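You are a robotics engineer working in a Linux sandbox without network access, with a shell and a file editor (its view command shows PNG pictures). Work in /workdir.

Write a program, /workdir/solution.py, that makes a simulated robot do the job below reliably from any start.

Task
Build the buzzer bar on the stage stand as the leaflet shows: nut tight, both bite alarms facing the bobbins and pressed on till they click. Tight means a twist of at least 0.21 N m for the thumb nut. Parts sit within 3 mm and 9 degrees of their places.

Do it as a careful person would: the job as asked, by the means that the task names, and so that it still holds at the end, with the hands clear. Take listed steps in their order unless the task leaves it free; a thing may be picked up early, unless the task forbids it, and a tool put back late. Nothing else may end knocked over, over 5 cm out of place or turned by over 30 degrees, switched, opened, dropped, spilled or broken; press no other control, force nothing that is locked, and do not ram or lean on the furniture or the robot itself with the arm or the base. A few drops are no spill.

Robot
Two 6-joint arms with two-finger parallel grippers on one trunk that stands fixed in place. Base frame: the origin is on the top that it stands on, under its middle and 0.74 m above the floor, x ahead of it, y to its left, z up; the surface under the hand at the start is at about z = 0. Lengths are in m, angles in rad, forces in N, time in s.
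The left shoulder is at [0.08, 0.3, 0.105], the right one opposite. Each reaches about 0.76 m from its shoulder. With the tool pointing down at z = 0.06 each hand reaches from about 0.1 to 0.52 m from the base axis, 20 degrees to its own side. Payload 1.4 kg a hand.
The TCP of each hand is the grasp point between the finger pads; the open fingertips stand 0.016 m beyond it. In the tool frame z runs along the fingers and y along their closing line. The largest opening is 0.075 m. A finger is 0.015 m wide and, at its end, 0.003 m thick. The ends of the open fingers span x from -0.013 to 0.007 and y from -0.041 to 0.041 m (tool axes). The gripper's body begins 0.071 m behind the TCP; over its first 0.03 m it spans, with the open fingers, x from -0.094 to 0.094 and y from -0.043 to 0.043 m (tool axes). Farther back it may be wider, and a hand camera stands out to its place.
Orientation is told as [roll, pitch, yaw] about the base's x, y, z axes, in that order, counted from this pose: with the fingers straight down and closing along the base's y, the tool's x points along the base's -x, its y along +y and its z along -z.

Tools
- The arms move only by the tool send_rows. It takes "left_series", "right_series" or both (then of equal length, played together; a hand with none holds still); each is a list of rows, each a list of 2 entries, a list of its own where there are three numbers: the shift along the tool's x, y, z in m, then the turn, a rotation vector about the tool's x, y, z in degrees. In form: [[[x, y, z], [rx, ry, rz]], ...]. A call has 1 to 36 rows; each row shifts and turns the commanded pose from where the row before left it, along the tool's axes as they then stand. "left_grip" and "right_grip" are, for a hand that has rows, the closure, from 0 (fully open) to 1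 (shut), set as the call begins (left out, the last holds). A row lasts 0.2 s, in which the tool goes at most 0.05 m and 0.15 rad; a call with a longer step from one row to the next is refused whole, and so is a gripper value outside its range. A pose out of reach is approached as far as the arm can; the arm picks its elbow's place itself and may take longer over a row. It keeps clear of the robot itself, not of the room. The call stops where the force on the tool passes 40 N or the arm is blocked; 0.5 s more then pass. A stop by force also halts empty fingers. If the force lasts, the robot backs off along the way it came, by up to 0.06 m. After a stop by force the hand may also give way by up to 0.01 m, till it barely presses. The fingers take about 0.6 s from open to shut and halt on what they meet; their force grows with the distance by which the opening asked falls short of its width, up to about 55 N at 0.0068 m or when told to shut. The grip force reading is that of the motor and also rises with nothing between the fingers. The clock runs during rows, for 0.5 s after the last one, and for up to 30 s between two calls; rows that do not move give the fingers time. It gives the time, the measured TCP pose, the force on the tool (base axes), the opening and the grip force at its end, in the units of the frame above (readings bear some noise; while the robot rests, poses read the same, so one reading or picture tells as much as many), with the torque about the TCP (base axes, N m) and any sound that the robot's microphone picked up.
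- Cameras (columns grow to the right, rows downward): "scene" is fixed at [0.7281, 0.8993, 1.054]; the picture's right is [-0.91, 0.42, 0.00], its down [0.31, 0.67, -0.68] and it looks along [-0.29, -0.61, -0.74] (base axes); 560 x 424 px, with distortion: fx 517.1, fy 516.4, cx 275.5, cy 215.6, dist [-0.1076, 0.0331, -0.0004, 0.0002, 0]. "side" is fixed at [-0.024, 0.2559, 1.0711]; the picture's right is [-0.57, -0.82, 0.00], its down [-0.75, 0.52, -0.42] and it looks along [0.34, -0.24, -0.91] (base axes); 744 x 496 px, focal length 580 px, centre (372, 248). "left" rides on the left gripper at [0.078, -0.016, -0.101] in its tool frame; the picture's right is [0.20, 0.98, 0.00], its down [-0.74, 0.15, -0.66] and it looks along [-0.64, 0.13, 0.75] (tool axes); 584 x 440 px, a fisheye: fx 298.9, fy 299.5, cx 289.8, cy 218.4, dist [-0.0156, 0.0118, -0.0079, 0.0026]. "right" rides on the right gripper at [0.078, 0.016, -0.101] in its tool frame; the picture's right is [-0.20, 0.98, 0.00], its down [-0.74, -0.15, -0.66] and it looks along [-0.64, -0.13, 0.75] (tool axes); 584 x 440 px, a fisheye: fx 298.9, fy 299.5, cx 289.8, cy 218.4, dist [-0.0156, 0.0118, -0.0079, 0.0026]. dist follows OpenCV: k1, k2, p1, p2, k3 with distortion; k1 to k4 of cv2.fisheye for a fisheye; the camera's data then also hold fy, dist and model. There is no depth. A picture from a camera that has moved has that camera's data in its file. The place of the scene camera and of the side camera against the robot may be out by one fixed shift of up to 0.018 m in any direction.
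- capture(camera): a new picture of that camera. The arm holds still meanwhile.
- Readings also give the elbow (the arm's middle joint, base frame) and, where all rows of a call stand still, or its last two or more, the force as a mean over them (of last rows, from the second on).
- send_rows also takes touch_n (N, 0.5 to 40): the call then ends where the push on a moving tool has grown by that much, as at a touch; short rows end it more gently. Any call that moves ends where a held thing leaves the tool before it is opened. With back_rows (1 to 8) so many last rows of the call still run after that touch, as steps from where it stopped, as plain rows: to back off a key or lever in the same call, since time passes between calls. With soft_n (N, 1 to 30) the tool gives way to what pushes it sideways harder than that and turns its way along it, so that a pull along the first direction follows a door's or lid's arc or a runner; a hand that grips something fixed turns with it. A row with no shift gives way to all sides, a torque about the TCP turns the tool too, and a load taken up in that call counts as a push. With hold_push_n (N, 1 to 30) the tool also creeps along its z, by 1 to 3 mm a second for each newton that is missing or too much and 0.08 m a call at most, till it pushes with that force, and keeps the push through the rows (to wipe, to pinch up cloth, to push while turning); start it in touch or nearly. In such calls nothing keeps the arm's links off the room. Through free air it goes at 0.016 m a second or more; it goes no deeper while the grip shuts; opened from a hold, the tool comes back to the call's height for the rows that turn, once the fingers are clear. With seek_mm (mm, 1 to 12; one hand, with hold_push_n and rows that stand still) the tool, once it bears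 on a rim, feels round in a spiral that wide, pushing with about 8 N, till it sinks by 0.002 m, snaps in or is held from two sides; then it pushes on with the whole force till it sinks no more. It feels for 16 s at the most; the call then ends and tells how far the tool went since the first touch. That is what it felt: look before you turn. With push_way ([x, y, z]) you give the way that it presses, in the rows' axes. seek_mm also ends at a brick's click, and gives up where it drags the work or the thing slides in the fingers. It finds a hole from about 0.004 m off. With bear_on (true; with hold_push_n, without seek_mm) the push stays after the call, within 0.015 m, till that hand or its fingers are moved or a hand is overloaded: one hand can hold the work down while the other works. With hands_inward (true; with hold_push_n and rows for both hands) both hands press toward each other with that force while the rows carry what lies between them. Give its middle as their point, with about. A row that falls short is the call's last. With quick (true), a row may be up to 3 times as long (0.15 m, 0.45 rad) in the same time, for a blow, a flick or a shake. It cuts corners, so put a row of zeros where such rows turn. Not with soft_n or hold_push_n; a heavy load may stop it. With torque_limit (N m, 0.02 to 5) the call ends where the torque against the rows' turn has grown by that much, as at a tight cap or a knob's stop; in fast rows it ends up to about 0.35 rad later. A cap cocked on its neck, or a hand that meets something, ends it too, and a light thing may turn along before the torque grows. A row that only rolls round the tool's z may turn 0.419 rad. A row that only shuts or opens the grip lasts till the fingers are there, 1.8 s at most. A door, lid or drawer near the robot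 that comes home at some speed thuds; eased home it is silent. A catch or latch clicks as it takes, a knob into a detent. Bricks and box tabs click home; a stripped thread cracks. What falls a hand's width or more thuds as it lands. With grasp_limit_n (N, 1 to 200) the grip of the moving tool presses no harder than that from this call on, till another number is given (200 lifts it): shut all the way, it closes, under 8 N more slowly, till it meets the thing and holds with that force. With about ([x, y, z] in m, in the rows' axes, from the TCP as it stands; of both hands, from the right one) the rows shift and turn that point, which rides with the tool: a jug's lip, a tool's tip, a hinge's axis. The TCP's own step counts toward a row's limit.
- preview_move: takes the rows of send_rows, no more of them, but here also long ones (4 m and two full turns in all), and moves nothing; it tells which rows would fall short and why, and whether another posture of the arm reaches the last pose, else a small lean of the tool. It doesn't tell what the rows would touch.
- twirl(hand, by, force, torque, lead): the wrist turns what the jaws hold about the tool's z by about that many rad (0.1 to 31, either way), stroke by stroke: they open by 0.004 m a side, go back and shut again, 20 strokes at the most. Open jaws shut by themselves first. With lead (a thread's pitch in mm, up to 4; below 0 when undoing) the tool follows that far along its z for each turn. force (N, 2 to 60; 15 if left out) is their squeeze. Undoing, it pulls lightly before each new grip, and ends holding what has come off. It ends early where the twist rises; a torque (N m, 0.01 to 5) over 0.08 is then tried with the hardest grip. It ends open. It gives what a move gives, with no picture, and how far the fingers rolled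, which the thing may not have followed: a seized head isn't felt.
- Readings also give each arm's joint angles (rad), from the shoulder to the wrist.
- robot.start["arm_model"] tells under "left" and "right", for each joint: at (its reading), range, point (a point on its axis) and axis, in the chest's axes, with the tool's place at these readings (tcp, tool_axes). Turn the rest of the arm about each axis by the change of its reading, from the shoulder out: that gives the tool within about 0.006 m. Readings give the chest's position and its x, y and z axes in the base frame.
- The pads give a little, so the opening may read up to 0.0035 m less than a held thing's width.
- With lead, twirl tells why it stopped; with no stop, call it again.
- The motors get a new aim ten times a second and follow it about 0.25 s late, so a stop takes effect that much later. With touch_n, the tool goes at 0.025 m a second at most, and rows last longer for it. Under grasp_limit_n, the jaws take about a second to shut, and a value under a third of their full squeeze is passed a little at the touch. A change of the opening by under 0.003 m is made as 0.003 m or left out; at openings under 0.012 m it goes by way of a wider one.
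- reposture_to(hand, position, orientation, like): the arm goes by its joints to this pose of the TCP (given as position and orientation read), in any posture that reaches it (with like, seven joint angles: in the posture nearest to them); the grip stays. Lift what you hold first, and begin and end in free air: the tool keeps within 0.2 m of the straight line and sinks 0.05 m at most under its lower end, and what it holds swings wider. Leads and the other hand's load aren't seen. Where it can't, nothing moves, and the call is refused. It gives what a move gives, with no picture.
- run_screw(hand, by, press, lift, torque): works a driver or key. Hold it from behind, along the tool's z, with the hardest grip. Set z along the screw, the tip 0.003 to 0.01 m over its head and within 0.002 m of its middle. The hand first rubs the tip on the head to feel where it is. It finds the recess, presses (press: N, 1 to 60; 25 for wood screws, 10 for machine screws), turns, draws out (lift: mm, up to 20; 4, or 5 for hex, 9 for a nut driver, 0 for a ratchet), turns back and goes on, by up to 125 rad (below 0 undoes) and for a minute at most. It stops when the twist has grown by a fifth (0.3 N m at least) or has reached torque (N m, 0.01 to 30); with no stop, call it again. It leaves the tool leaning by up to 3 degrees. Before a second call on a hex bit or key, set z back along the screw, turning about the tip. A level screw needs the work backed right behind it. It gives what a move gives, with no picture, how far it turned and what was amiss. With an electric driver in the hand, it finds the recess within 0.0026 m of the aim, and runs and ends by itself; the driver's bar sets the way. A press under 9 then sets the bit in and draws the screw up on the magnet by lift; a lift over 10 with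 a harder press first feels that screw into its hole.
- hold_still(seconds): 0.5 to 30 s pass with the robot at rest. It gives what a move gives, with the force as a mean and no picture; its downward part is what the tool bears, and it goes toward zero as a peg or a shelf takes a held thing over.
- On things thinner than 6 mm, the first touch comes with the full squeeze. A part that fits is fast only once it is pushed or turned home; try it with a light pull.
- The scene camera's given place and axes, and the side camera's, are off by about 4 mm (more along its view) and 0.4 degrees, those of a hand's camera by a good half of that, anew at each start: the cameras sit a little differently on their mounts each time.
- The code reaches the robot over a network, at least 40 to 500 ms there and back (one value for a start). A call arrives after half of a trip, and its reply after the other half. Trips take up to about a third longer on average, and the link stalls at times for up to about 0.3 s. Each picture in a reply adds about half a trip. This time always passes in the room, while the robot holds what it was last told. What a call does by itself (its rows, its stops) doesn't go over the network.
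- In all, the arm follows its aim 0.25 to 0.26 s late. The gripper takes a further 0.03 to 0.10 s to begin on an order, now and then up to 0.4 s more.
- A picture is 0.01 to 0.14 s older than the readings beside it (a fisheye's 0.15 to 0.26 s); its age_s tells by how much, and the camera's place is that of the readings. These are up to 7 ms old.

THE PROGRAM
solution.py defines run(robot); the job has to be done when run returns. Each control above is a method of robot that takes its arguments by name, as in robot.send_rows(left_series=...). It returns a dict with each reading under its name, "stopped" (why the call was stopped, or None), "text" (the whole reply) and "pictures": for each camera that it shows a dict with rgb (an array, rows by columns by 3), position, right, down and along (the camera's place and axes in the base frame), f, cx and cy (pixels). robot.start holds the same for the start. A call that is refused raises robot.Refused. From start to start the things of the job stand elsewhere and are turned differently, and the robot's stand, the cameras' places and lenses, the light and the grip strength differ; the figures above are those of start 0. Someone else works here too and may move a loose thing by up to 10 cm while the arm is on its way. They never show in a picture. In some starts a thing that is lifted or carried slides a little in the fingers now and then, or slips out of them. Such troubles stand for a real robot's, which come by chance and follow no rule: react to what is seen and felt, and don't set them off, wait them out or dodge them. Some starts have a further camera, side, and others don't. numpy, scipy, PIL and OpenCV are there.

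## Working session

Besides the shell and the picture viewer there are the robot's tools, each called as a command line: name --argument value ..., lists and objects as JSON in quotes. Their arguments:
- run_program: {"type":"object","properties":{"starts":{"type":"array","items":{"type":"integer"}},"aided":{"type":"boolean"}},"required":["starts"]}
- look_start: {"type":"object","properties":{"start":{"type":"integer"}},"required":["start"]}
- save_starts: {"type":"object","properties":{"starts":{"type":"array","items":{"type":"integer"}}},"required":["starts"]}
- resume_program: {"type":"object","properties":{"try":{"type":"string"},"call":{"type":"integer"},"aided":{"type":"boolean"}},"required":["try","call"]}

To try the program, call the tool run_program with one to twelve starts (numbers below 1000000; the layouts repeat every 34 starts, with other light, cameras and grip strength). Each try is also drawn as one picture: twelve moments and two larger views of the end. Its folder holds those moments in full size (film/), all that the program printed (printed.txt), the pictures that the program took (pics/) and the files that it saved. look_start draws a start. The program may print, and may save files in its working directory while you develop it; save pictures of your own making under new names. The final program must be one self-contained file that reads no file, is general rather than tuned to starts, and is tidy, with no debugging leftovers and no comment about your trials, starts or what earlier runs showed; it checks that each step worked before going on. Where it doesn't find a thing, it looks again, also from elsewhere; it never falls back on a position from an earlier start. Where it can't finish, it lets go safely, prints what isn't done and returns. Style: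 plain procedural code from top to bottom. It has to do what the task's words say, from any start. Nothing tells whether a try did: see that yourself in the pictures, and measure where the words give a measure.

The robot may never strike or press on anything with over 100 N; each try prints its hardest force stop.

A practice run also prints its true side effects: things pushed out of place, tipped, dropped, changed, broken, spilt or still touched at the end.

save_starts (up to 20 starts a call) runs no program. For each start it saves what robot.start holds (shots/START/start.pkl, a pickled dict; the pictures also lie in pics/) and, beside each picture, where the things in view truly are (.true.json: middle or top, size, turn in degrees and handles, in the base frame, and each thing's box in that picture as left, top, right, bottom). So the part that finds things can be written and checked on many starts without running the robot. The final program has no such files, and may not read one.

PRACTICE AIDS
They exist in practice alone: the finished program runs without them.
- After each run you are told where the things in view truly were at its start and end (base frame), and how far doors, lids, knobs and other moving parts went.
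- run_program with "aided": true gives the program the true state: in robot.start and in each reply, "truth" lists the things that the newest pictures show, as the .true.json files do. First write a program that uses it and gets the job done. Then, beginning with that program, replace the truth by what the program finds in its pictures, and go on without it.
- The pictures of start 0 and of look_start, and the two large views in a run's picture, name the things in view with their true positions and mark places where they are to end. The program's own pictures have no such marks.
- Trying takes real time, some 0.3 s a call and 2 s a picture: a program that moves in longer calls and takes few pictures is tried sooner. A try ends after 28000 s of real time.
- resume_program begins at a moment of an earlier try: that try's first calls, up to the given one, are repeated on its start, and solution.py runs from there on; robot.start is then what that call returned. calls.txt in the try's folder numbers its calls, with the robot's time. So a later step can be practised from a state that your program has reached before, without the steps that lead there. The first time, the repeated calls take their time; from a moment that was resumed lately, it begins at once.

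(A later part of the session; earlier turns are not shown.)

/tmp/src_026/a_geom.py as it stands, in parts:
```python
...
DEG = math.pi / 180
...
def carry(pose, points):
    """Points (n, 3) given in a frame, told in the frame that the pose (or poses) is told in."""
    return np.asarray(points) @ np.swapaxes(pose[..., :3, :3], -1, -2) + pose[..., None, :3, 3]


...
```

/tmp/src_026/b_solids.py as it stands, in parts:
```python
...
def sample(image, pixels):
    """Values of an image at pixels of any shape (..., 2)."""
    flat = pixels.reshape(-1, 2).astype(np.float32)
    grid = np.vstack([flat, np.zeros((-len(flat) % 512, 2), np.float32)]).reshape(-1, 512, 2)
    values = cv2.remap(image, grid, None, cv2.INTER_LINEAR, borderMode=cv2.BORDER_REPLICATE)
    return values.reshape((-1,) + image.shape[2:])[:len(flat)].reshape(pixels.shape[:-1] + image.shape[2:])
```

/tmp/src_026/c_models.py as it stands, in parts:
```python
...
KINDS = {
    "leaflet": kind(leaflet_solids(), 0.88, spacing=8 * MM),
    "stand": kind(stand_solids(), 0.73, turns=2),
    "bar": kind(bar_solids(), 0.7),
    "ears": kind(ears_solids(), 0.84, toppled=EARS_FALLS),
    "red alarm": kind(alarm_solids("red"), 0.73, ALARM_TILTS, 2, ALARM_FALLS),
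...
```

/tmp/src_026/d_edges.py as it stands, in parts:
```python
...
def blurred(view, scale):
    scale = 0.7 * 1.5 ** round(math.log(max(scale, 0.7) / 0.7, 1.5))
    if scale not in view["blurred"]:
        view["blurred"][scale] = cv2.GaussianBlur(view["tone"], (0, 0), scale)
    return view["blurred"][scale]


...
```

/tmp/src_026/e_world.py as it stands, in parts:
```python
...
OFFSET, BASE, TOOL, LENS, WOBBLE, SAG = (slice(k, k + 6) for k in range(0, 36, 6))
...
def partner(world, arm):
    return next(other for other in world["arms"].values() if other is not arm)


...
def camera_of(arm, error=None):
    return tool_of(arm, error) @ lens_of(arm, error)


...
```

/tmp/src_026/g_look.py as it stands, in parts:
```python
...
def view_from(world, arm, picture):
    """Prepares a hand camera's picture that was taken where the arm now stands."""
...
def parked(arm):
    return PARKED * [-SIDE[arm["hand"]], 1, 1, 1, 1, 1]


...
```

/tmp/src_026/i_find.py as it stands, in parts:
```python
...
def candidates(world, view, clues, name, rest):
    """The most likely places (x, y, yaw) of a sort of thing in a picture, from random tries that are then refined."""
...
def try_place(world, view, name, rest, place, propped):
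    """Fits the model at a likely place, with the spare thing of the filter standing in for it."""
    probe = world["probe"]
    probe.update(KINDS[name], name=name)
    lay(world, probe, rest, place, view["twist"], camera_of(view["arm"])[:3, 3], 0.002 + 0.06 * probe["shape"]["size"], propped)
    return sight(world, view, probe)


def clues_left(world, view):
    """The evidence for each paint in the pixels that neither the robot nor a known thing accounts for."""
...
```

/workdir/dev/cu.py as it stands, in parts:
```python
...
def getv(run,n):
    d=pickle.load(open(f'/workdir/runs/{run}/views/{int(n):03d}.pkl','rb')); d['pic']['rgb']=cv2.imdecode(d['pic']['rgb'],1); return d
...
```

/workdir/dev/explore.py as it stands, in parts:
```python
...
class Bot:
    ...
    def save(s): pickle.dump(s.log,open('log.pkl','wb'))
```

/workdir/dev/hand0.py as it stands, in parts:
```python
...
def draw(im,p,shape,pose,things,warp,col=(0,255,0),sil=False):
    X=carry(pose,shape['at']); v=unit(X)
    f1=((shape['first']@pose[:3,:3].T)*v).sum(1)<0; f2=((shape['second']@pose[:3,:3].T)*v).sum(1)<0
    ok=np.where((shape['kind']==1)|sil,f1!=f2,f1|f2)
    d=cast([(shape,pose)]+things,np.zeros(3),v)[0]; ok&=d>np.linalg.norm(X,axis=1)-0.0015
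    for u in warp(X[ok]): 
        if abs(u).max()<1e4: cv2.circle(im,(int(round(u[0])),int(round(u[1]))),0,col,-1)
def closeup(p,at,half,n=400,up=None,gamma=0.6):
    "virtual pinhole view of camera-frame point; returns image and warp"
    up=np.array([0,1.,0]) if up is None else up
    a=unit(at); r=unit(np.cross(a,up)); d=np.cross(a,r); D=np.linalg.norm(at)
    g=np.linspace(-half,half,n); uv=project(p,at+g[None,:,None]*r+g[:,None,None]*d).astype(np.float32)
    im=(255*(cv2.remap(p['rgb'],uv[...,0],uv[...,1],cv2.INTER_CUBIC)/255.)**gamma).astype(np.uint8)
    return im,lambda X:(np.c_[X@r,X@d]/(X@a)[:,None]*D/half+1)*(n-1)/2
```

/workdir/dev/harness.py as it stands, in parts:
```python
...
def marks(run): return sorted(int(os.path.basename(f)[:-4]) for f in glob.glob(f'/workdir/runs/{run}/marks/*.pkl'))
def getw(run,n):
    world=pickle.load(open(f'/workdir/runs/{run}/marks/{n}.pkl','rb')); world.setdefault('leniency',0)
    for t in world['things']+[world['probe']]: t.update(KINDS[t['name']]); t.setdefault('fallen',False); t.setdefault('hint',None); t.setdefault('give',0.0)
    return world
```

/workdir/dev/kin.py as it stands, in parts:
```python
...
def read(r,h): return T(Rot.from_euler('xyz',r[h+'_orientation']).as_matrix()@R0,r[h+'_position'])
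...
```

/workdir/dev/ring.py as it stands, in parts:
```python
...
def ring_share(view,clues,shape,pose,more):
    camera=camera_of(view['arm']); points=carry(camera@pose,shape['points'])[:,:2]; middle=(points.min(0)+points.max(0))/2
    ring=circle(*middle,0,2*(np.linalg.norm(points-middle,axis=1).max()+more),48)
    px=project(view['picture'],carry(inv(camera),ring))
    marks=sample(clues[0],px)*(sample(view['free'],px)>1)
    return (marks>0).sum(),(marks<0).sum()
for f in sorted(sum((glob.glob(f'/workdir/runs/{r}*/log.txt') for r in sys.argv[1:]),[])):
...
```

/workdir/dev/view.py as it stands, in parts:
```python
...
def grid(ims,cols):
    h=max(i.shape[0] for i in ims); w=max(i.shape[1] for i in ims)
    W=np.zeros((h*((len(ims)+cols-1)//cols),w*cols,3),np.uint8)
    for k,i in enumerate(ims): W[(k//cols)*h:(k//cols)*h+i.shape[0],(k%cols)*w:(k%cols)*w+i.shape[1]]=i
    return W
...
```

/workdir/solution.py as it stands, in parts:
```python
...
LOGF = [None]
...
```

View /workdir/pics/a.png

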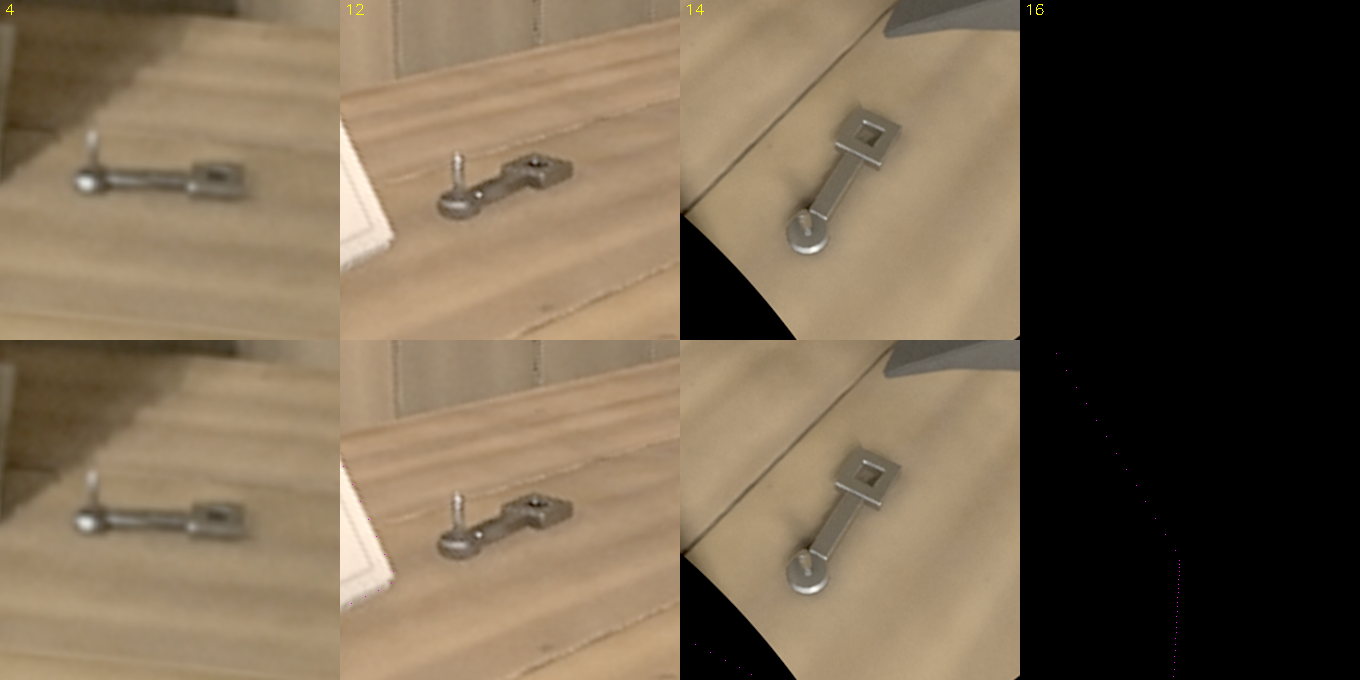

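```bash
cd /workdir/dev; cat > t1.py <<'E'
from cu import *
LOGF[0]=sys.stdout
run='026_start147'; M=marks(run); out=[]
for n in (12,14):
  for play in (0,1):
    d=getv(run,n); w=getw(run,M[0]); arm=w['arms'][d['hand']]; arm['opening']=d['opening']; partner(w,arm)['q']=parked(partner(w,arm))
    view=view_from(w,arm,d['pic']); print((camera_of(arm)-d['C'])[:3,3]*1e3)
    at=np.arange(len(w['cov']))[arm['at']][WOBBLE]; w['cov'][at,at]+=play*np.r_[[0.008]*3,[1.5*DEG]*3]**2
    clues=clues_left(w,view)
    for m,place in candidates(w,view,clues,'arm',0)[:1]:
        fit=try_place(w,view,'arm',0,place,False); P=camera_of(arm)@fit['pose']; print(n,play,m,place,fit,P[:3,3],P[2,:3])
        im,warp=hand0.closeup(d['pic'],carry(fit['pose'],[KINDS['arm']['shape']['centre']])[0],0.05,340,up=d['C'][2,:3]); hand0.draw(im,d['pic'],KINDS['arm']['shape'],fit['pose'],[],warp,(0,255,0)); out.append(im)
V.save(V.grid(out,4))
E
python3 t1.py; sed -n 52,184p ../src/d_edges.py
```

```text
[ 5.118 -6.701 -0.141]
12 0 0.46333924 [ 0.636 -0.206 -3.009] {'step': array([-0.974, -0.466,  1.3  , -0.15 , -0.709, -0.415]), 'facts': array([[ 18.124,  -5.68 ,  -7.028,  -0.667,   0.058,   0.722],
       [ -5.68 ,  66.682,  -1.643,   0.431,   0.06 , -19.728],
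       [ -7.028,  -1.643,   4.407,   0.29 ,  -0.929,   3.416],
       [ -0.667,   0.431,   0.29 ,   0.278,  -0.104,   0.381],
       [  0.058,   0.06 ,  -0.929,  -0.104,   2.996,   2.608],
       [  0.722, -19.728,   3.416,   0.381,   2.608,  22.843]]), 'pull': array([-25.355, -20.058,  13.837,   0.549,  -5.193,   1.124]), 'share': np.float64(0.5780709946883892), 'length': np.float64(163.7), 'seen': np.float64(0.9999999999999998), 'bare': np.float64(0.9999999999903846), 'merit': np.float64(0.06385420998855613), 'pose': array([[ 0.313, -0.855, -0.413, -0.373],
       [-0.478, -0.518,  0.709, -0.175],
       [-0.82 , -0.024, -0.571,  0.364],
       [ 0.   ,  0.   ,  0.   ,  1.   ]]), 'lesson': (array([[  -4.44 , -377.414, -409.804, -260.113,  185.942,  -53.112,  134.553, -126.954,  574.902, -282.107, -332.977,   -5.898, -225.072, -350.075, -437.634,  229.453,
        -100.188,  -38.052, -385.817,  402.302, -232.449, -104.889, -211.714, -191.927, -225.072, -350.075, -437.634,  229.453, -100.188,  -38.052,   -0.   ,  -24.327,
        -378.525, -110.738,   34.38 ,   -0.   ,    0.   ,    0.   ,    0.   ,    0.   ,    0.   ,    0.   ,    0.   ,    0.   ,    0.   ,    0.   ,    0.   ,    0.   ,
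           0.   ,    0.   ,    0.   ,    0.   ,    0.   ,    0.   ,    0.   ,    0.   ,    0.   ,    0.   ,    0.   ,    0.   ,    0.   ,    0.   ,    0.   ,    0.   ,
           0.   ,    0.   ,    0.   ,    0.   ,    0.   ,    0.   ,    0.   ,    0.   ,    0.   ,    0.   ,    0.   ,    0.   ,    0.   ,    0.   ,    0.   ,    0.   ,
           0.   ,    0.   ,    0.   ,    0.   ,    0.   ,    0.   ,    0.   ,    0.   ,    0.   ,    0.   ,    0.   ,    0.   ,    0.   ,    0.   ,    0.   ,    0.   ,
           0.   ,    0.   ,    0.   ,    0.   ,    0.   ,    0.   ,    0.   ,    0.   ,    0.   ,    0.   ,    0.   ,    0.   ,    0.   ,    0.   ,    0.   ,    0.   ,
           0.   ,    0.   ,    0.   ,    0.   ,    0.   ,    0.   ,    0.   ,    0.   ,    0.   ,    0.   ,    0.   ,    0.   ,    0.   ,    0.   ,    0.   ,    0.   ,
           0.   ,    0.   ,    0.   ,    0.   ,    0.   ,    0.   ,    0.   ,    0.   ,    0.   ,    0.   ,    0.   ,    0.   ,    0.   ,    0.   ,    0.   ,    0.   ,
           0.   ,    0.   ,    0.   ,    0.   ,    0.   ,    0.   ,    0.   ,    0.   ,    0.   ,    0.   ,    0.   ,    0.   ,  116.534, -143.672, -574.902,   18.12 ,
           1.786,    3.199],
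       [-155.16 ,    8.462,   36.471,   32.54 ,   79.37 ,   64.953, -145.819, -154.537,   -0.025,  -13.932,   12.436, -155.158,  180.445, -112.138,   -3.064,   29.133,
          44.793,   69.86 ,  -73.282, -147.731, -133.979,   70.435,  -70.605,   39.426,  180.445, -112.138,   -3.064,   29.133,   44.793,   69.86 ,   -0.   ,    0.545,
          33.687,   13.853,   14.675,   -0.   ,    0.   ,    0.   ,    0.   ,    0.   ,    0.   ,    0.   ,    0.   ,    0.   ,    0.   ,    0.   ,    0.   ,    0.   ,
           0.   ,    0.   ,    0.   ,    0.   ,    0.   ,    0.   ,    0.   ,    0.   ,    0.   ,    0.   ,    0.   ,    0.   ,    0.   ,    0.   ,    0.   ,    0.   ,
           0.   ,    0.   ,    0.   ,    0.   ,    0.   ,    0.   ,    0.   ,    0.   ,    0.   ,    0.   ,    0.   ,    0.   ,    0.   ,    0.   ,    0.   ,    0.   ,
           0.   ,    0.   ,    0.   ,    0.   ,    0.   ,    0.   ,    0.   ,    0.   ,    0.   ,    0.   ,    0.   ,    0.   ,    0.   ,    0.   ,    0.   ,    0.   ,
           0.   ,    0.   ,    0.   ,    0.   ,    0.   ,    0.   ,    0.   ,    0.   ,    0.   ,    0.   ,    0.   ,    0.   ,    0.   ,    0.   ,    0.   ,    0.   ,
           0.   ,    0.   ,    0.   ,    0.   ,    0.   ,    0.   ,    0.   ,    0.   ,    0.   ,    0.   ,    0.   ,    0.   ,    0.   ,    0.   ,    0.   ,    0.   ,
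           0.   ,    0.   ,    0.   ,    0.   ,    0.   ,    0.   ,    0.   ,    0.   ,    0.   ,    0.   ,    0.   ,    0.   ,    0.   ,    0.   ,    0.   ,    0.   ,
           0.   ,    0.   ,    0.   ,    0.   ,    0.   ,    0.   ,    0.   ,    0.   ,    0.   ,    0.   ,    0.   ,    0.   , -165.02 , -133.841,    0.025,    1.893,
          -2.337,   -4.536],
       [   2.493,   -6.275,    7.847,   10.568,    0.643,    5.681,  -43.966,   41.53 ,   19.415,   -3.881,   -5.937,    2.47 ,   23.749,   39.475,  -43.731,    2.455,
           2.188,    3.97 ,   43.719,   17.15 ,  -42.769,    0.525,    1.908,    1.96 ,   23.749,   39.475,  -43.731,    2.455,    2.188,    3.97 ,    0.   ,   -0.404,
           7.248,    4.499,    0.119,    0.   ,    0.   ,    0.   ,    0.   ,    0.   ,    0.   ,    0.   ,    0.   ,    0.   ,    0.   ,    0.   ,    0.   ,    0.   ,
           0.   ,    0.   ,    0.   ,    0.   ,    0.   ,    0.   ,    0.   ,    0.   ,    0.   ,    0.   ,    0.   ,    0.   ,    0.   ,    0.   ,    0.   ,    0.   ,
           0.   ,    0.   ,    0.   ,    0.   ,    0.   ,    0.   ,    0.   ,    0.   ,    0.   ,    0.   ,    0.   ,    0.   ,    0.   ,    0.   ,    0.   ,    0.   ,
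           0.   ,    0.   ,    0.   ,    0.   ,    0.   ,    0.   ,    0.   ,    0.   ,    0.   ,    0.   ,    0.   ,    0.   ,    0.   ,    0.   ,    0.   ,    0.   ,
           0.   ,    0.   ,    0.   ,    0.   ,    0.   ,    0.   ,    0.   ,    0.   ,    0.   ,    0.   ,    0.   ,    0.   ,    0.   ,    0.   ,    0.   ,    0.   ,
           0.   ,    0.   ,    0.   ,    0.   ,    0.   ,    0.   ,    0.   ,    0.   ,    0.   ,    0.   ,    0.   ,    0.   ,    0.   ,    0.   ,    0.   ,    0.   ,
           0.   ,    0.   ,    0.   ,    0.   ,    0.   ,    0.   ,    0.   ,    0.   ,    0.   ,    0.   ,    0.   ,    0.   ,    0.   ,    0.   ,    0.   ,    0.   ,
           0.   ,    0.   ,    0.   ,    0.   ,    0.   ,    0.   ,    0.   ,    0.   ,    0.   ,    0.   ,    0.   ,    0.   ,  -38.072,   46.992,  -19.415,    1.611,
           0.268,   -1.062],
       [  -0.491,   36.03 ,   36.056,   36.013,   12.926,  -12.513,   -0.205,   -0.39 ,   -0.156,   -5.163,   38.244,   -0.402,    0.341,   -0.259,    0.186,   -6.45 ,
          35.922,  -12.4  ,   -0.185,   -0.413,   -0.116,   33.961,   18.31 ,   -0.278,    0.341,   -0.259,    0.186,   -6.45 ,   35.922,  -12.4  ,   -0.   ,    2.322,
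          33.304,   15.332,    2.39 ,   -0.   ,    0.   ,    0.   ,    0.   ,    0.   ,    0.   ,    0.   ,    0.   ,    0.   ,    0.   ,    0.   ,    0.   ,    0.   ,
           0.   ,    0.   ,    0.   ,    0.   ,    0.   ,    0.   ,    0.   ,    0.   ,    0.   ,    0.   ,    0.   ,    0.   ,    0.   ,    0.   ,    0.   ,    0.   ,
           0.   ,    0.   ,    0.   ,    0.   ,    0.   ,    0.   ,    0.   ,    0.   ,    0.   ,    0.   ,    0.   ,    0.   ,    0.   ,    0.   ,    0.   ,    0.   ,
           0.   ,    0.   ,    0.   ,    0.   ,    0.   ,    0.   ,    0.   ,    0.   ,    0.   ,    0.   ,    0.   ,    0.   ,    0.   ,    0.   ,    0.   ,    0.   ,
           0.   ,    0.   ,    0.   ,    0.   ,    0.   ,    0.   ,    0.   ,    0.   ,    0.   ,    0.   ,    0.   ,    0.   ,    0.   ,    0.   ,    0.   ,    0.   ,
           0.   ,    0.   ,    0.   ,    0.   ,    0.   ,    0.   ,    0.   ,    0.   ,    0.   ,    0.   ,    0.   ,    0.   ,    0.   ,    0.   ,    0.   ,    0.   ,
           0.   ,    0.   ,    0.   ,    0.   ,    0.   ,    0.   ,    0.   ,    0.   ,    0.   ,    0.   ,    0.   ,    0.   ,    0.   ,    0.   ,    0.   ,    0.   ,
           0.   ,    0.   ,    0.   ,    0.   ,    0.   ,    0.   ,    0.   ,    0.   ,    0.   ,    0.   ,    0.   ,    0.   ,   -0.254,   -0.359,    0.156,   -0.065,
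          38.49 ,   -0.007],
       [   0.032,   14.43 ,   14.233,   13.916,  -33.055,   10.695,    0.644,   -0.144,   -1.378,   38.231,    5.827,    0.127,   -0.222,    0.24 ,    1.492,  -36.82 ,
          -2.692,   10.66 ,    0.181,   -0.783,    1.299,  -10.062,   19.754,   31.37 ,   -0.222,    0.24 ,    1.492,  -36.82 ,   -2.692,   10.66 ,    0.   ,    0.93 ,
          13.146,    5.924,   -6.112,    0.   ,    0.   ,    0.   ,    0.   ,    0.   ,    0.   ,    0.   ,    0.   ,    0.   ,    0.   ,    0.   ,    0.   ,    0.   ,
           0.   ,    0.   ,    0.   ,    0.   ,    0.   ,    0.   ,    0.   ,    0.   ,    0.   ,    0.   ,    0.   ,    0.   ,    0.   ,    0.   ,    0.   ,    0.   ,
           0.   ,    0.   ,    0.   ,    0.   ,    0.   ,    0.   ,    0.   ,    0.   ,    0.   ,    0.   ,    0.   ,    0.   ,    0.   ,    0.   ,    0.   ,    0.   ,
           0.   ,    0.   ,    0.   ,    0.   ,    0.   ,    0.   ,    0.   ,    0.   ,    0.   ,    0.   ,    0.   ,    0.   ,    0.   ,    0.   ,    0.   ,    0.   ,
           0.   ,    0.   ,    0.   ,    0.   ,    0.   ,    0.   ,    0.   ,    0.   ,    0.   ,    0.   ,    0.   ,    0.   ,    0.   ,    0.   ,    0.   ,    0.   ,
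           0.   ,    0.   ,    0.   ,    0.   ,    0.   ,    0.   ,    0.   ,    0.   ,    0.   ,    0.   ,    0.   ,    0.   ,    0.   ,    0.   ,    0.   ,    0.   ,
           0.   ,    0.   ,    0.   ,    0.   ,    0.   ,    0.   ,    0.   ,    0.   ,    0.   ,    0.   ,    0.   ,    0.   ,    0.   ,    0.   ,    0.   ,    0.   ,
           0.   ,    0.   ,    0.   ,    0.   ,    0.   ,    0.   ,    0.   ,    0.   ,    0.   ,    0.   ,    0.   ,    0.   ,    0.619,   -0.228,    1.378,   37.905,
           0.061,    0.018],
       [  -8.13 ,   -0.028,    0.026,    0.018,    3.194,    7.283,   -0.219,   -0.028,    0.001,   -0.02 ,    0.001,   -8.13 ,    0.211,    0.017,   -0.064,    1.937,
           2.925,    7.292,    0.06 ,   -0.111,   -0.182,    3.248,   -5.78 ,    4.641,    0.211,    0.017,   -0.064,    1.937,    2.925,    7.292,   -0.   ,   -0.002,
           0.024,    0.008,    0.591,   -0.   ,    0.   ,    0.   ,    0.   ,    0.   ,    0.   ,    0.   ,    0.   ,    0.   ,    0.   ,    0.   ,    0.   ,    0.   ,
           0.   ,    0.   ,    0.   ,    0.   ,    0.   ,    0.   ,    0.   ,    0.   ,    0.   ,    0.   ,    0.   ,    0.   ,    0.   ,    0.   ,    0.   ,    0.   ,
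           0.   ,    0.   ,    0.   ,    0.   ,    0.   ,    0.   ,    0.   ,    0.   ,    0.   ,    0.   ,    0.   ,    0.   ,    0.   ,    0.   ,    0.   ,    0.   ,
           0.   ,    0.   ,    0.   ,    0.   ,    0.   ,    0.   ,    0.   ,    0.   ,    0.   ,    0.   ,    0.   ,    0.   ,    0.   ,    0.   ,    0.   ,    0.   ,
           0.   ,    0.   ,    0.   ,    0.   ,    0.   ,    0.   ,    0.   ,    0.   ,    0.   ,    0.   ,    0.   ,    0.   ,    0.   ,    0.   ,    0.   ,    0.   ,
           0.   ,    0.   ,    0.   ,    0.   ,    0.   ,    0.   ,    0.   ,    0.   ,    0.   ,    0.   ,    0.   ,    0.   ,    0.   ,    0.   ,    0.   ,    0.   ,
           0.   ,    0.   ,    0.   ,    0.   ,    0.   ,    0.   ,    0.   ,    0.   ,    0.   ,    0.   ,    0.   ,    0.   ,    0.   ,    0.   ,    0.   ,    0.   ,
           0.   ,    0.   ,    0.   ,    0.   ,    0.   ,    0.   ,    0.   ,    0.   ,    0.   ,    0.   ,    0.   ,    0.   ,   -0.221,    0.001,   -0.001,   -0.   ,
           0.   ,    8.005]]), array([[ 2.768, -0.727, -0.993, -0.093, -0.028,  0.252],
       [-0.727, 13.813, -0.236,  0.095,  0.008, -3.094],
       [-0.993, -0.236,  0.681,  0.033, -0.122,  0.61 ],
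       [-0.093,  0.095,  0.033,  0.08 , -0.017,  0.104],
       [-0.028,  0.008, -0.122, -0.017,  0.493,  0.448],
       [ 0.252, -3.094,  0.61 ,  0.104,  0.448,  4.577]]), array([-3.818, -4.808,  2.025, -0.011, -0.763, -0.446])), 'scatter': np.float64(2.8427116731433606), 'agreement': np.float64(0.1614164776175561), 'colour': np.float64(0.0), 'facing': 0.0} [ 0.648 -0.222 -0.005] [ 0.004 -0.018  1.   ]
[ 5.118 -6.701 -0.141]
12 1 0.46333924 [ 0.636 -0.206 -3.009] {'step': array([ 1.013, -0.391,  0.493, -0.084,  0.932, -0.638]), 'facts': array([[ 16.794,   5.158,   3.354,   0.966,   6.186,  -1.314],
       [  5.158,  57.996,  -2.678,   0.471,  -7.554, -18.564],
       [  3.354,  -2.678,   2.341,  -0.505,   2.039,   4.554],
       [  0.966,   0.471,  -0.505,   1.659,   3.251,  -1.308],
       [  6.186,  -7.554,   2.039,   3.251,  16.536,   3.539],
       [ -1.314, -18.564,   4.554,  -1.308,   3.539,  20.325]]), 'pull': array([ 24.185, -14.393,   5.129,   4.187,  24.038,  -2.028]), 'share': np.float64(0.5960479943983938), 'length': np.float64(152.3), 'seen': np.float64(1.0), 'bare': np.float64(0.9999999999896907), 'merit': np.float64(0.08522801101628946), 'pose': array([[ 0.335, -0.848, -0.412, -0.389],
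       [-0.459, -0.528,  0.714, -0.183],
       [-0.823, -0.05 , -0.566,  0.381],
       [ 0.   ,  0.   ,  0.   ,  1.   ]]), 'lesson': (array([[   4.844,  364.455,  398.916,  253.848, -179.589,   52.664, -140.093,  132.18 , -555.274,  272.077,  321.625,    6.251,  223.94 ,  348.83 ,  416.648, -220.942,
          97.249,   37.654,  384.491, -387.828,  217.218,  101.854,  205.088,  185.749,  223.94 ,  348.83 ,  416.648, -220.942,   97.249,   37.654,    0.   ,   23.492,
         368.468,  108.07 ,  -33.205,    0.   ,    0.   ,    0.   ,    0.   ,    0.   ,    0.   ,    0.   ,    0.   ,    0.   ,    0.   ,    0.   ,    0.   ,    0.   ,
           0.   ,    0.   ,    0.   ,    0.   ,    0.   ,    0.   ,    0.   ,    0.   ,    0.   ,    0.   ,    0.   ,    0.   ,    0.   ,    0.   ,    0.   ,    0.   ,
           0.   ,    0.   ,    0.   ,    0.   ,    0.   ,    0.   ,    0.   ,    0.   ,    0.   ,    0.   ,    0.   ,    0.   ,    0.   ,    0.   ,    0.   ,    0.   ,
           0.   ,    0.   ,    0.   ,    0.   ,    0.   ,    0.   ,    0.   ,    0.   ,    0.   ,    0.   ,    0.   ,    0.   ,    0.   ,    0.   ,    0.   ,    0.   ,
           0.   ,    0.   ,    0.   ,    0.   ,    0.   ,    0.   ,    0.   ,    0.   ,    0.   ,    0.   ,    0.   ,    0.   ,    0.   ,    0.   ,    0.   ,    0.   ,
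           0.   ,    0.   ,    0.   ,    0.   ,    0.   ,    0.   ,    0.   ,    0.   ,    0.   ,    0.   ,    0.   ,    0.   ,    0.   ,    0.   ,    0.   ,    0.   ,
           0.   ,    0.   ,    0.   ,    0.   ,    0.   ,    0.   ,    0.   ,    0.   ,    0.   ,    0.   ,    0.   ,    0.   ,    0.   ,    0.   ,    0.   ,    0.   ,
           0.   ,    0.   ,    0.   ,    0.   ,    0.   ,    0.   ,    0.   ,    0.   ,    0.   ,    0.   ,    0.   ,    0.   , -121.332,  149.587,  555.274,  -19.002,
          -2.554,   -3.331],
       [-155.16 ,    8.491,   36.499,   32.568,   79.407,   64.932, -145.818, -154.538,   -0.024,  -13.964,   12.473, -155.158,  180.445, -112.14 ,   -3.064,   29.152,
          44.833,   69.839,  -73.284, -147.73 , -133.978,   70.478,  -70.599,   39.403,  180.445, -112.14 ,   -3.064,   29.152,   44.833,   69.839,   -0.   ,    0.547,
          33.713,   13.865,   14.682,   -0.   ,    0.   ,    0.   ,    0.   ,    0.   ,    0.   ,    0.   ,    0.   ,    0.   ,    0.   ,    0.   ,    0.   ,    0.   ,
           0.   ,    0.   ,    0.   ,    0.   ,    0.   ,    0.   ,    0.   ,    0.   ,    0.   ,    0.   ,    0.   ,    0.   ,    0.   ,    0.   ,    0.   ,    0.   ,
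< truncated lines 105-273 >
...,    0.   ,    0.   ,    0.   ,    0.   ,    0.   ,    0.   ,
           0.   ,    0.   ,    0.   ,    0.   ,   26.378,  -44.493,  -25.077,   -4.712,  -11.975,    4.39 ,  -32.303,   39.023,   79.392,   12.323,  -44.644,   26.588,
          23.21 ,   39.239,  -82.407,    2.546,    3.978,    2.645,   33.359,   31.132,  -82.385,    0.028,    0.045,    0.072,   23.21 ,   39.239,  -82.407,    2.546,
           3.978,    2.645,   -0.   ,  -30.366,  -24.548,   -3.018,   -1.722,   -0.   ,    0.   ,    0.   ,    0.   ,    0.   ,    0.   ,    0.   ,    0.   ,    0.   ,
           0.   ,    0.   ,    0.   ,    0.   ,    0.   ,    0.   ,    0.   ,    0.   ,    0.   ,    0.   ,    0.   ,    0.   ,    0.   ,    0.   ,    0.   ,    0.   ,
           0.   ,    0.   ,    0.   ,    0.   ,    0.   ,    0.   ,    0.   ,    0.   ,    0.   ,    0.   ,    0.   ,    0.   ,    0.   ,    0.   ,    0.   ,    0.   ,
           0.   ,    0.   ,    0.   ,    0.   ,    0.   ,    0.   ,    0.   ,    0.   ,    0.   ,    0.   ,    0.   ,    0.   ,    0.   ,    0.   ,    0.   ,    0.   ,
           0.   ,    0.   ,    0.   ,    0.   ,    0.   ,    0.   ,    0.   ,    0.   ,    0.   ,    0.   ,    0.   ,    0.   ,    0.   ,    0.   ,    0.   ,    0.   ,
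           0.   ,    0.   ,    0.   ,    0.   ,    0.   ,    0.   ,    0.   ,    0.   ,    0.   ,    0.   ,    0.   ,    0.   ,  -29.566,   41.136,  -79.392,    0.29 ,
          -1.456,   -0.818],
       [   0.   ,    0.   ,    0.   ,    0.   ,    0.   ,    0.   ,    0.   ,    0.   ,    0.   ,    0.   ,    0.   ,    0.   ,    0.   ,    0.   ,    0.   ,    0.   ,
           0.   ,    0.   ,    0.   ,    0.   ,    0.   ,    0.   ,    0.   ,    0.   ,    0.   ,    0.   ,    0.   ,    0.   ,    0.   ,    0.   ,    0.   ,    0.   ,
           0.   ,    0.   ,    0.   ,    0.   ,   -0.336,  -31.254,  -31.411,  -31.495,    2.037,    3.393,    0.543,   -0.093,   -0.311,    2.274,  -31.263,   -0.229,
          -0.113,    0.161,    0.601,  -30.28 ,   -8.163,    3.38 ,    0.183,   -0.335,    0.504,   -1.891,   21.36 ,   23.154,   -0.113,    0.161,    0.601,  -30.28 ,
          -8.163,    3.38 ,   -0.   ,  -21.33 ,  -30.748,  -20.17 ,    0.293,   -0.   ,    0.   ,    0.   ,    0.   ,    0.   ,    0.   ,    0.   ,    0.   ,    0.   ,
           0.   ,    0.   ,    0.   ,    0.   ,    0.   ,    0.   ,    0.   ,    0.   ,    0.   ,    0.   ,    0.   ,    0.   ,    0.   ,    0.   ,    0.   ,    0.   ,
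           0.   ,    0.   ,    0.   ,    0.   ,    0.   ,    0.   ,    0.   ,    0.   ,    0.   ,    0.   ,    0.   ,    0.   ,    0.   ,    0.   ,    0.   ,    0.   ,
           0.   ,    0.   ,    0.   ,    0.   ,    0.   ,    0.   ,    0.   ,    0.   ,    0.   ,    0.   ,    0.   ,    0.   ,    0.   ,    0.   ,    0.   ,    0.   ,
           0.   ,    0.   ,    0.   ,    0.   ,    0.   ,    0.   ,    0.   ,    0.   ,    0.   ,    0.   ,    0.   ,    0.   ,    0.   ,    0.   ,    0.   ,    0.   ,
           0.   ,    0.   ,    0.   ,    0.   ,    0.   ,    0.   ,    0.   ,    0.   ,    0.   ,    0.   ,    0.   ,    0.   ,    0.535,   -0.13 ,    0.311,    0.142,
         -31.475,    0.016],
       [   0.   ,    0.   ,    0.   ,    0.   ,    0.   ,    0.   ,    0.   ,    0.   ,    0.   ,    0.   ,    0.   ,    0.   ,    0.   ,    0.   ,    0.   ,    0.   ,
           0.   ,    0.   ,    0.   ,    0.   ,    0.   ,    0.   ,    0.   ,    0.   ,    0.   ,    0.   ,    0.   ,    0.   ,    0.   ,    0.   ,    0.   ,    0.   ,
           0.   ,    0.   ,    0.   ,    0.   ,    0.008,    2.146,    2.216,    2.332,   23.26 ,  -20.95 ,    0.162,   -0.592,    0.468,  -31.104,   -2.583,   -0.179,
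          -0.711,    0.226,   -0.2  ,    3.823,  -22.912,  -20.9  ,    0.364,    0.623,    0.276,  -23.31 ,   14.433,  -15.164,   -0.711,    0.226,   -0.2  ,    3.823,
         -22.912,  -20.9  ,   -0.   ,    1.465,    2.169,    1.493,    3.344,   -0.   ,    0.   ,    0.   ,    0.   ,    0.   ,    0.   ,    0.   ,    0.   ,    0.   ,
           0.   ,    0.   ,    0.   ,    0.   ,    0.   ,    0.   ,    0.   ,    0.   ,    0.   ,    0.   ,    0.   ,    0.   ,    0.   ,    0.   ,    0.   ,    0.   ,
           0.   ,    0.   ,    0.   ,    0.   ,    0.   ,    0.   ,    0.   ,    0.   ,    0.   ,    0.   ,    0.   ,    0.   ,    0.   ,    0.   ,    0.   ,    0.   ,
           0.   ,    0.   ,    0.   ,    0.   ,    0.   ,    0.   ,    0.   ,    0.   ,    0.   ,    0.   ,    0.   ,    0.   ,    0.   ,    0.   ,    0.   ,    0.   ,
           0.   ,    0.   ,    0.   ,    0.   ,    0.   ,    0.   ,    0.   ,    0.   ,    0.   ,    0.   ,    0.   ,    0.   ,    0.   ,    0.   ,    0.   ,    0.   ,
           0.   ,    0.   ,    0.   ,    0.   ,    0.   ,    0.   ,    0.   ,    0.   ,    0.   ,    0.   ,    0.   ,    0.   ,    0.121,   -0.602,   -0.468,  -31.171,
          -0.141,    0.004],
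       [   0.   ,    0.   ,    0.   ,    0.   ,    0.   ,    0.   ,    0.   ,    0.   ,    0.   ,    0.   ,    0.   ,    0.   ,    0.   ,    0.   ,    0.   ,    0.   ,
           0.   ,    0.   ,    0.   ,    0.   ,    0.   ,    0.   ,    0.   ,    0.   ,    0.   ,    0.   ,    0.   ,    0.   ,    0.   ,    0.   ,    0.   ,    0.   ,
           0.   ,    0.   ,    0.   ,    0.   ,   -8.084,    0.085,    0.128,    0.131,    5.405,    5.935,   -0.222,   -0.015,    0.   ,   -0.052,    0.047,   -8.085,
           0.028,   -0.162,   -0.15 ,    2.062,   -5.087,    5.957,   -0.165,    0.102,   -0.109,   -5.406,   -4.699,    3.826,    0.028,   -0.162,   -0.15 ,    2.062,
          -5.087,    5.957,    0.   ,    0.058,    0.125,    0.084,    0.777,    0.   ,    0.   ,    0.   ,    0.   ,    0.   ,    0.   ,    0.   ,    0.   ,    0.   ,
           0.   ,    0.   ,    0.   ,    0.   ,    0.   ,    0.   ,    0.   ,    0.   ,    0.   ,    0.   ,    0.   ,    0.   ,    0.   ,    0.   ,    0.   ,    0.   ,
           0.   ,    0.   ,    0.   ,    0.   ,    0.   ,    0.   ,    0.   ,    0.   ,    0.   ,    0.   ,    0.   ,    0.   ,    0.   ,    0.   ,    0.   ,    0.   ,
           0.   ,    0.   ,    0.   ,    0.   ,    0.   ,    0.   ,    0.   ,    0.   ,    0.   ,    0.   ,    0.   ,    0.   ,    0.   ,    0.   ,    0.   ,    0.   ,
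           0.   ,    0.   ,    0.   ,    0.   ,    0.   ,    0.   ,    0.   ,    0.   ,    0.   ,    0.   ,    0.   ,    0.   ,    0.   ,    0.   ,    0.   ,    0.   ,
           0.   ,    0.   ,    0.   ,    0.   ,    0.   ,    0.   ,    0.   ,    0.   ,    0.   ,    0.   ,    0.   ,    0.   ,   -0.223,    0.   ,   -0.   ,    0.   ,
           0.   ,    8.098]]), array([[ 69.915,  -6.595, -18.577,   2.245,   3.066,   4.403],
       [ -6.595,  97.991,   0.405,  -4.039,   2.55 ,  -4.162],
       [-18.577,   0.405,   8.974,  -0.766,  -0.603,  -0.948],
       [  2.245,  -4.039,  -0.766,   0.89 ,  -0.007,   0.09 ],
       [  3.066,   2.55 ,  -0.603,  -0.007,   1.243,  -1.343],
       [  4.403,  -4.162,  -0.948,   0.09 ,  -1.343,  38.337]]), array([-23.585, -26.007,   6.903,  -1.35 ,  -3.545,  16.134])), 'scatter': np.float64(7.638479602803078), 'agreement': np.float64(0.5263680125537672), 'colour': np.float64(0.0), 'facing': 0.0} [ 0.64  -0.213  0.001] [-0.054  0.03   0.998]
def outline(view, shape, pose, others, most):
    """The edge samples that a model at this pose (in the camera's frame) should show, and what they should look like."""
    picture, axes = view["picture"], pose[:3, :3]
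    at = carry(pose, shape["at"])
    first, second = (((shape[key] @ axes.T) * at).sum(1) < 0 for key in ("first", "second"))
    keep = np.flatnonzero(np.where(shape["kind"] == 1, first != second, first | second))
    pixel = project(picture, at[keep])
    along = (project(picture, at[keep] + 1e-4 * shape["way"][keep] @ axes.T) - pixel) / 1e-4
    length = np.linalg.norm(along, axis=1) * shape["length"][keep]
    stride = max(length.sum() / (2.5 * most), 2.0)
    some = np.flatnonzero(np.diff(np.floor(np.cumsum(length) / stride), prepend=0) > 0)
    keep, pixel, across = keep[some], pixel[some], unit(along[some])[:, ::-1] * [1, -1]
    span = np.maximum(length[some], stride)
    distance = np.linalg.norm(at[keep], axis=1)
    rays = rays_of(picture, np.vstack([pixel, pixel - 1.5 * across, pixel + 1.5 * across]))
    depth, paint, which = (a.reshape(3, -1) for a in cast([(shape, pose)] + others, np.zeros(3), rays))
    hidden = (depth[0] < distance - 2 * MM) | ((depth[1:] < distance - 6 * MM) & (which[1:] > 0)).any(0)
    same, own = paint[1] == paint[2], shape["paint"][shape["owner"][keep]]
    thin = (which[1:] != 0).all(0)
    step = np.abs(np.minimum(depth[1], 9) - np.minimum(depth[2], 9)) > 3 * MM
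    weight = np.where(same, np.where(own == PAINT["steel"], np.where(step, 0.5, 0.35), 0.15), 1.0)
    weight[same & np.isin(own, [PAINT["black"], PAINT["hand"]])] = 0
    dull = np.isin(paint[1:], [PAINT["black"], PAINT["grey"], PAINT["hand"]]).all(0)
    weight[dull & ~same] = 0.3
    weight[shape["kind"][keep] == 2] = 0.4
    shown = ~hidden & ~thin & (weight > 0)
    contrast = PAINT_TONE[paint[2]] - PAINT_TONE[paint[1]]
    sure = np.abs(contrast) > np.hypot(PAINT_SPREAD[paint[1]], PAINT_SPREAD[paint[2]])
    sign = np.where(sure, np.sign(contrast), 0)
    loose = np.where(sure, 0, np.where(sure[:, 1:].any(1, keepdims=True), [0.45, 0.3, 0.3], [0.8, 0.6, 0.3]))
    fields = dict(index=keep, at=shape["at"][keep], across=across, weight=weight, span=span,
                  sign=(sign * CHANNEL_GAIN).astype(np.float32), loose=(loose * CHANNEL_GAIN).astype(np.float32))
    covered = hidden & (which[0] > 0) & (weight > 0)
    return dict({key: value[shown] for key, value in fields.items()}, bare=shown.sum() / (shown.sum() + covered.sum() + 1e-9))


def edge_strength(before, after, sign, loose):
    change = after - before
    wanted = np.maximum(change * sign, 0) + np.abs(change) * loose
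    return np.sqrt((wanted * wanted).sum(-1)) / (0.35 + 0.5 * np.abs(before[..., 0] + after[..., 0]))


def moved(pose, steps):
    """Poses after small steps (n, 6): a shift, and a turn about the pose's origin, both in the outer frame's axes."""
    poses = np.tile(pose, (len(steps), 1, 1))
    poses[:, :3, :3] = Rotation.from_rotvec(steps[:, 3:]).as_matrix() @ pose[:3, :3]
    poses[:, :3, 3] += steps[:, :3]
    return poses


def pixel_slopes(picture, pose, points):
    """Pixels of a model's points and their derivatives (n, 2, 6) by a small step of the pose."""
    at = carry(pose, points)
    pixel = project(picture, at)
    by_shift = np.stack([(project(picture, at + 1e-5 * e) - pixel) / 1e-5 for e in np.eye(3)], -1)
    return pixel, np.concatenate([by_shift, np.cross((at - pose[:3, 3])[:, None], by_shift)], -1)


def root_of(cov):
    values, vectors = np.linalg.eigh(cov)
    return vectors * np.sqrt(np.maximum(values, 1e-14))


def rate_poses(view, marks, poses, scale):
    """How well the picture's edges agree with the marks at each pose, from 0 to 1."""
    at = carry(poses, marks["at"]).astype(np.float32)
    pixel = project(view["picture"], at)
    image, reach = blurred(view, 0.6 * scale), marks["across"] * max(scale, 1.3)
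    strength = edge_strength(sample(image, pixel - reach), sample(image, pixel + reach), marks["sign"], marks["loose"])
    seen = sample(view["free"], pixel) > np.linalg.norm(at, axis=-1)
    return np.where(seen, strength ** 2 / (strength ** 2 + 0.22 ** 2), 0.35) @ marks["weight"] / marks["weight"].sum()


def search_steps(view, marks, pose, root, rng):
    """The few best steps, in units of the prior's root, found from coarse to fine."""
    slopes = pixel_slopes(view["picture"], pose, marks["at"])[1] @ root
    values, vectors = np.linalg.eigh(np.einsum("nij,nik->jk", slopes, slopes) / len(slopes))
    spread = np.sqrt(np.maximum(values, 1e-9))
    if spread.max() < 1.5:
        return [np.zeros(6)]
    size = np.ptp(project(view["picture"], carry(pose, marks["at"])), axis=0).max()
    scale = float(np.clip(spread.max() / 2.5, 1.5, np.clip(size / 14, 2, 7)))
    count = int(np.clip(8 * np.prod(np.maximum(1, 2 * spread / scale)), 150, 3000))
    tries = np.vstack([np.zeros(6), rng.normal(size=(count, 6)) * 1.3]) * np.where(spread > 0.4 * scale, 1, 0.2)
    while True:
        marks_won = rate_poses(view, marks, moved(pose, tries @ (root @ vectors).T), scale) - 0.004 * (tries ** 2).sum(1)
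        best = []
        for k in np.argsort(-marks_won)[:200]:
            if len(best) < (6 if scale > 3 else 3) and all(np.linalg.norm((tries[k] - b) * spread) > 1.7 * scale for b in best):
                best.append(tries[k])
        if scale < 1.6:
            return [vectors @ b for b in best]
        reach = 1 / np.sqrt(1 + (spread / (0.7 * scale)) ** 2)
        tries = np.vstack([best] + [b + rng.normal(size=(70, 6)) * reach for b in best])
        scale = max(1.5, scale / 1.5)


def find_edges(view, marks, pose, reach):
    """For each mark: the places (pixels along its normal) and strengths of the edges near it, and its slopes."""
    pixel, slopes = pixel_slopes(view["picture"], pose, marks["at"])
    across = marks["across"]
    places = np.arange(-reach - 1, reach + 1.25, 0.5)
    line = pixel[:, None] + places[:, None] * across[:, None]
    sideways = across[:, None, ::-1] * [1.3, -1.3]
    profile = sum(sample(blurred(view, 0.7), line + k * sideways) for k in (-1, 0, 1)) / 3
    before, after, sign, loose = profile[:, :-4], profile[:, 4:], marks["sign"][:, None], marks["loose"][:, None]
    strength = edge_strength(before, after, sign, loose)
    steep = strength * (0.35 + 0.5 * np.abs(before[..., 0] + after[..., 0]))
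    a, b, c = steep[:, :-2], steep[:, 1:-1], steep[:, 2:]
    peak = (b > a) & (b >= c)
    places = places[3:-3] + np.where(peak, 0.25 * (a - c) / np.minimum(a - 2 * b + c, -1e-9), 0)
    distance = np.linalg.norm(carry(pose, marks["at"]), axis=1)
    seen = sample(view["free"], pixel) > distance
    return places, np.where(peak, strength[:, 1:-1], 0), np.einsum("ni,nij->nj", across, slopes), seen


def match_edges(places, strengths, expected, width):
    """Where each mark's edge most likely lies, and how surely."""
    power = strengths ** 2 / (strengths ** 2 + 0.25 ** 2) * np.maximum(strengths - 0.04, 0)
    odds = power * np.exp(-0.5 * ((places - expected[:, None]) / width) ** 2)
    total = odds.sum(1) + 1e-12
    return (odds * places).sum(1) / total, total / (total + 0.012)


def polish(view, shape, pose, others, root, step):
    """Refines a step on the edges; tells the share of the edges found and what they say about the step."""
    for reach, widths in ((6, (2.5, 1.8, 1.3, 1.0)), (4, (1.2, 0.9, 0.8, 0.8))):
        now = moved(pose, (root @ step)[None])[0]
        marks = outline(view, shape, now, others, 350)
        if len(marks["at"]) < 8:
            return None
        places, strengths, slopes, seen = find_edges(view, marks, now, reach)
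        slopes, start = slopes @ root, step
```

View /workdir/pics/a.png

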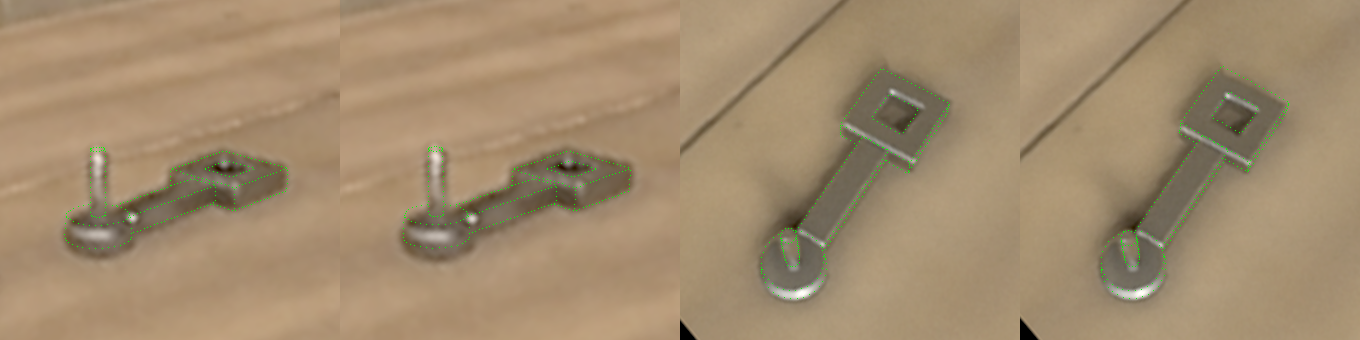

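```bash
cd /workdir/dev; python3 - <<'E'
s=open('ring.py').read()
s=s.replace("""    marks=sample(clues[0],px)*(sample(view['free'],px)>1)
    return (marks>0).sum(),(marks<0).sum()""","""    tone=sample(blurred(view,1.5),px)[(sample(clues[0],px)!=0)&(sample(view['free'],px)>1)]
    woody=np.abs(tone[:,1])<0.1*(tone[:,0]+0.1)
    return woody.sum(),(~woody).sum()""")
open('ring.py','w').write(s)
E
(timeout 570 python3 ring.py 026_start147 026_start141 026_start140 026_start136 > /tmp/r1.txt 2>&1 &  timeout 570 python3 ring.py 026_start144 026_start138 020_start111 025_start158 025_start157 > /tmp/r2.txt 2>&1; wait); cat /tmp/r1.txt /tmp/r2.txt
```

```text
026_start136 3 blue alarm [ 0.439 -0.076  0.134] 28 14
026_start136 3 blue bobbin [ 0.437  0.005 -1.359] 18 17
026_start136 78 peg block [ 0.48   0.526 -0.415] 0 26
026_start136 16 [0.59  0.885]
026_start140 4 blue alarm [ 0.464 -0.388 -2.733] 33 15
026_start140 4 blue bobbin [ 0.356 -0.355  2.8  ] 33 15
026_start140 13 [0.703 0.974]
026_start141 3 blue alarm [ 0.424  0.194 -2.217] 22 15
026_start141 3 blue bobbin [0.417 0.264 2.991] 27 11
026_start141 16 [0.741 0.947]
026_start147 3 ears [0.458 0.06  0.024] 32 16
026_start147 16 arm [0.296 0.65  0.845] 12 31
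026_start147 22 blue bobbin [ 0.136  0.083 -3.15 ] 34 14
026_start147 28 arm [ 0.067  0.653 -3.121] 19 17
026_start147 31 arm [ 0.009  0.664 -1.517] 9 19
026_start147 36 arm [ 0.099  0.645 -3.105] 18 26
026_start147 93 arm [ 0.117  0.643 -0.894] 4 23
026_start147 94 arm [ 0.074  0.629 -1.204] 12 28
026_start147 105 arm [ 0.074  0.645 -1.596] 8 15
026_start147 115 arm [0.13  0.631 0.774] 11 19
026_start147 121 arm [ 0.021  0.633 -1.331] 7 20
026_start147 135 arm [ 0.154  0.672 -2.691] 9 15
026_start147 141 arm [ 0.1    0.629 -1.024] 12 24
026_start147 23 [0.283 0.667]
020_start111 3 red alarm [0.566 0.053 3.016] 35 13
020_start111 15 [0.793 0.979]
025_start157 3 stand [ 0.395  0.013 -1.814] 25 12
025_start157 3 blue alarm [ 0.373 -0.147  2.16 ] 33 14
025_start157 5 red bobbin [0.346 0.128 1.068] 27 12
025_start157 15 [0.696 0.958]
025_start158 3 blue alarm [ 0.287 -0.048  1.122] 17 8
025_start158 26 peg block [ 0.183  0.324 -0.787] 25 14
025_start158 15 [0.708 0.937]
026_start138 5 nut [ 0.254 -0.116 -2.789] 31 17
026_start138 13 [0.812 0.937]
026_start144 3 bar [ 0.426  0.038 -2.262] 27 17
026_start144 10 blue alarm [ 0.232  0.033 -2.827] 21 20
026_start144 13 [0.641 0.958]
```

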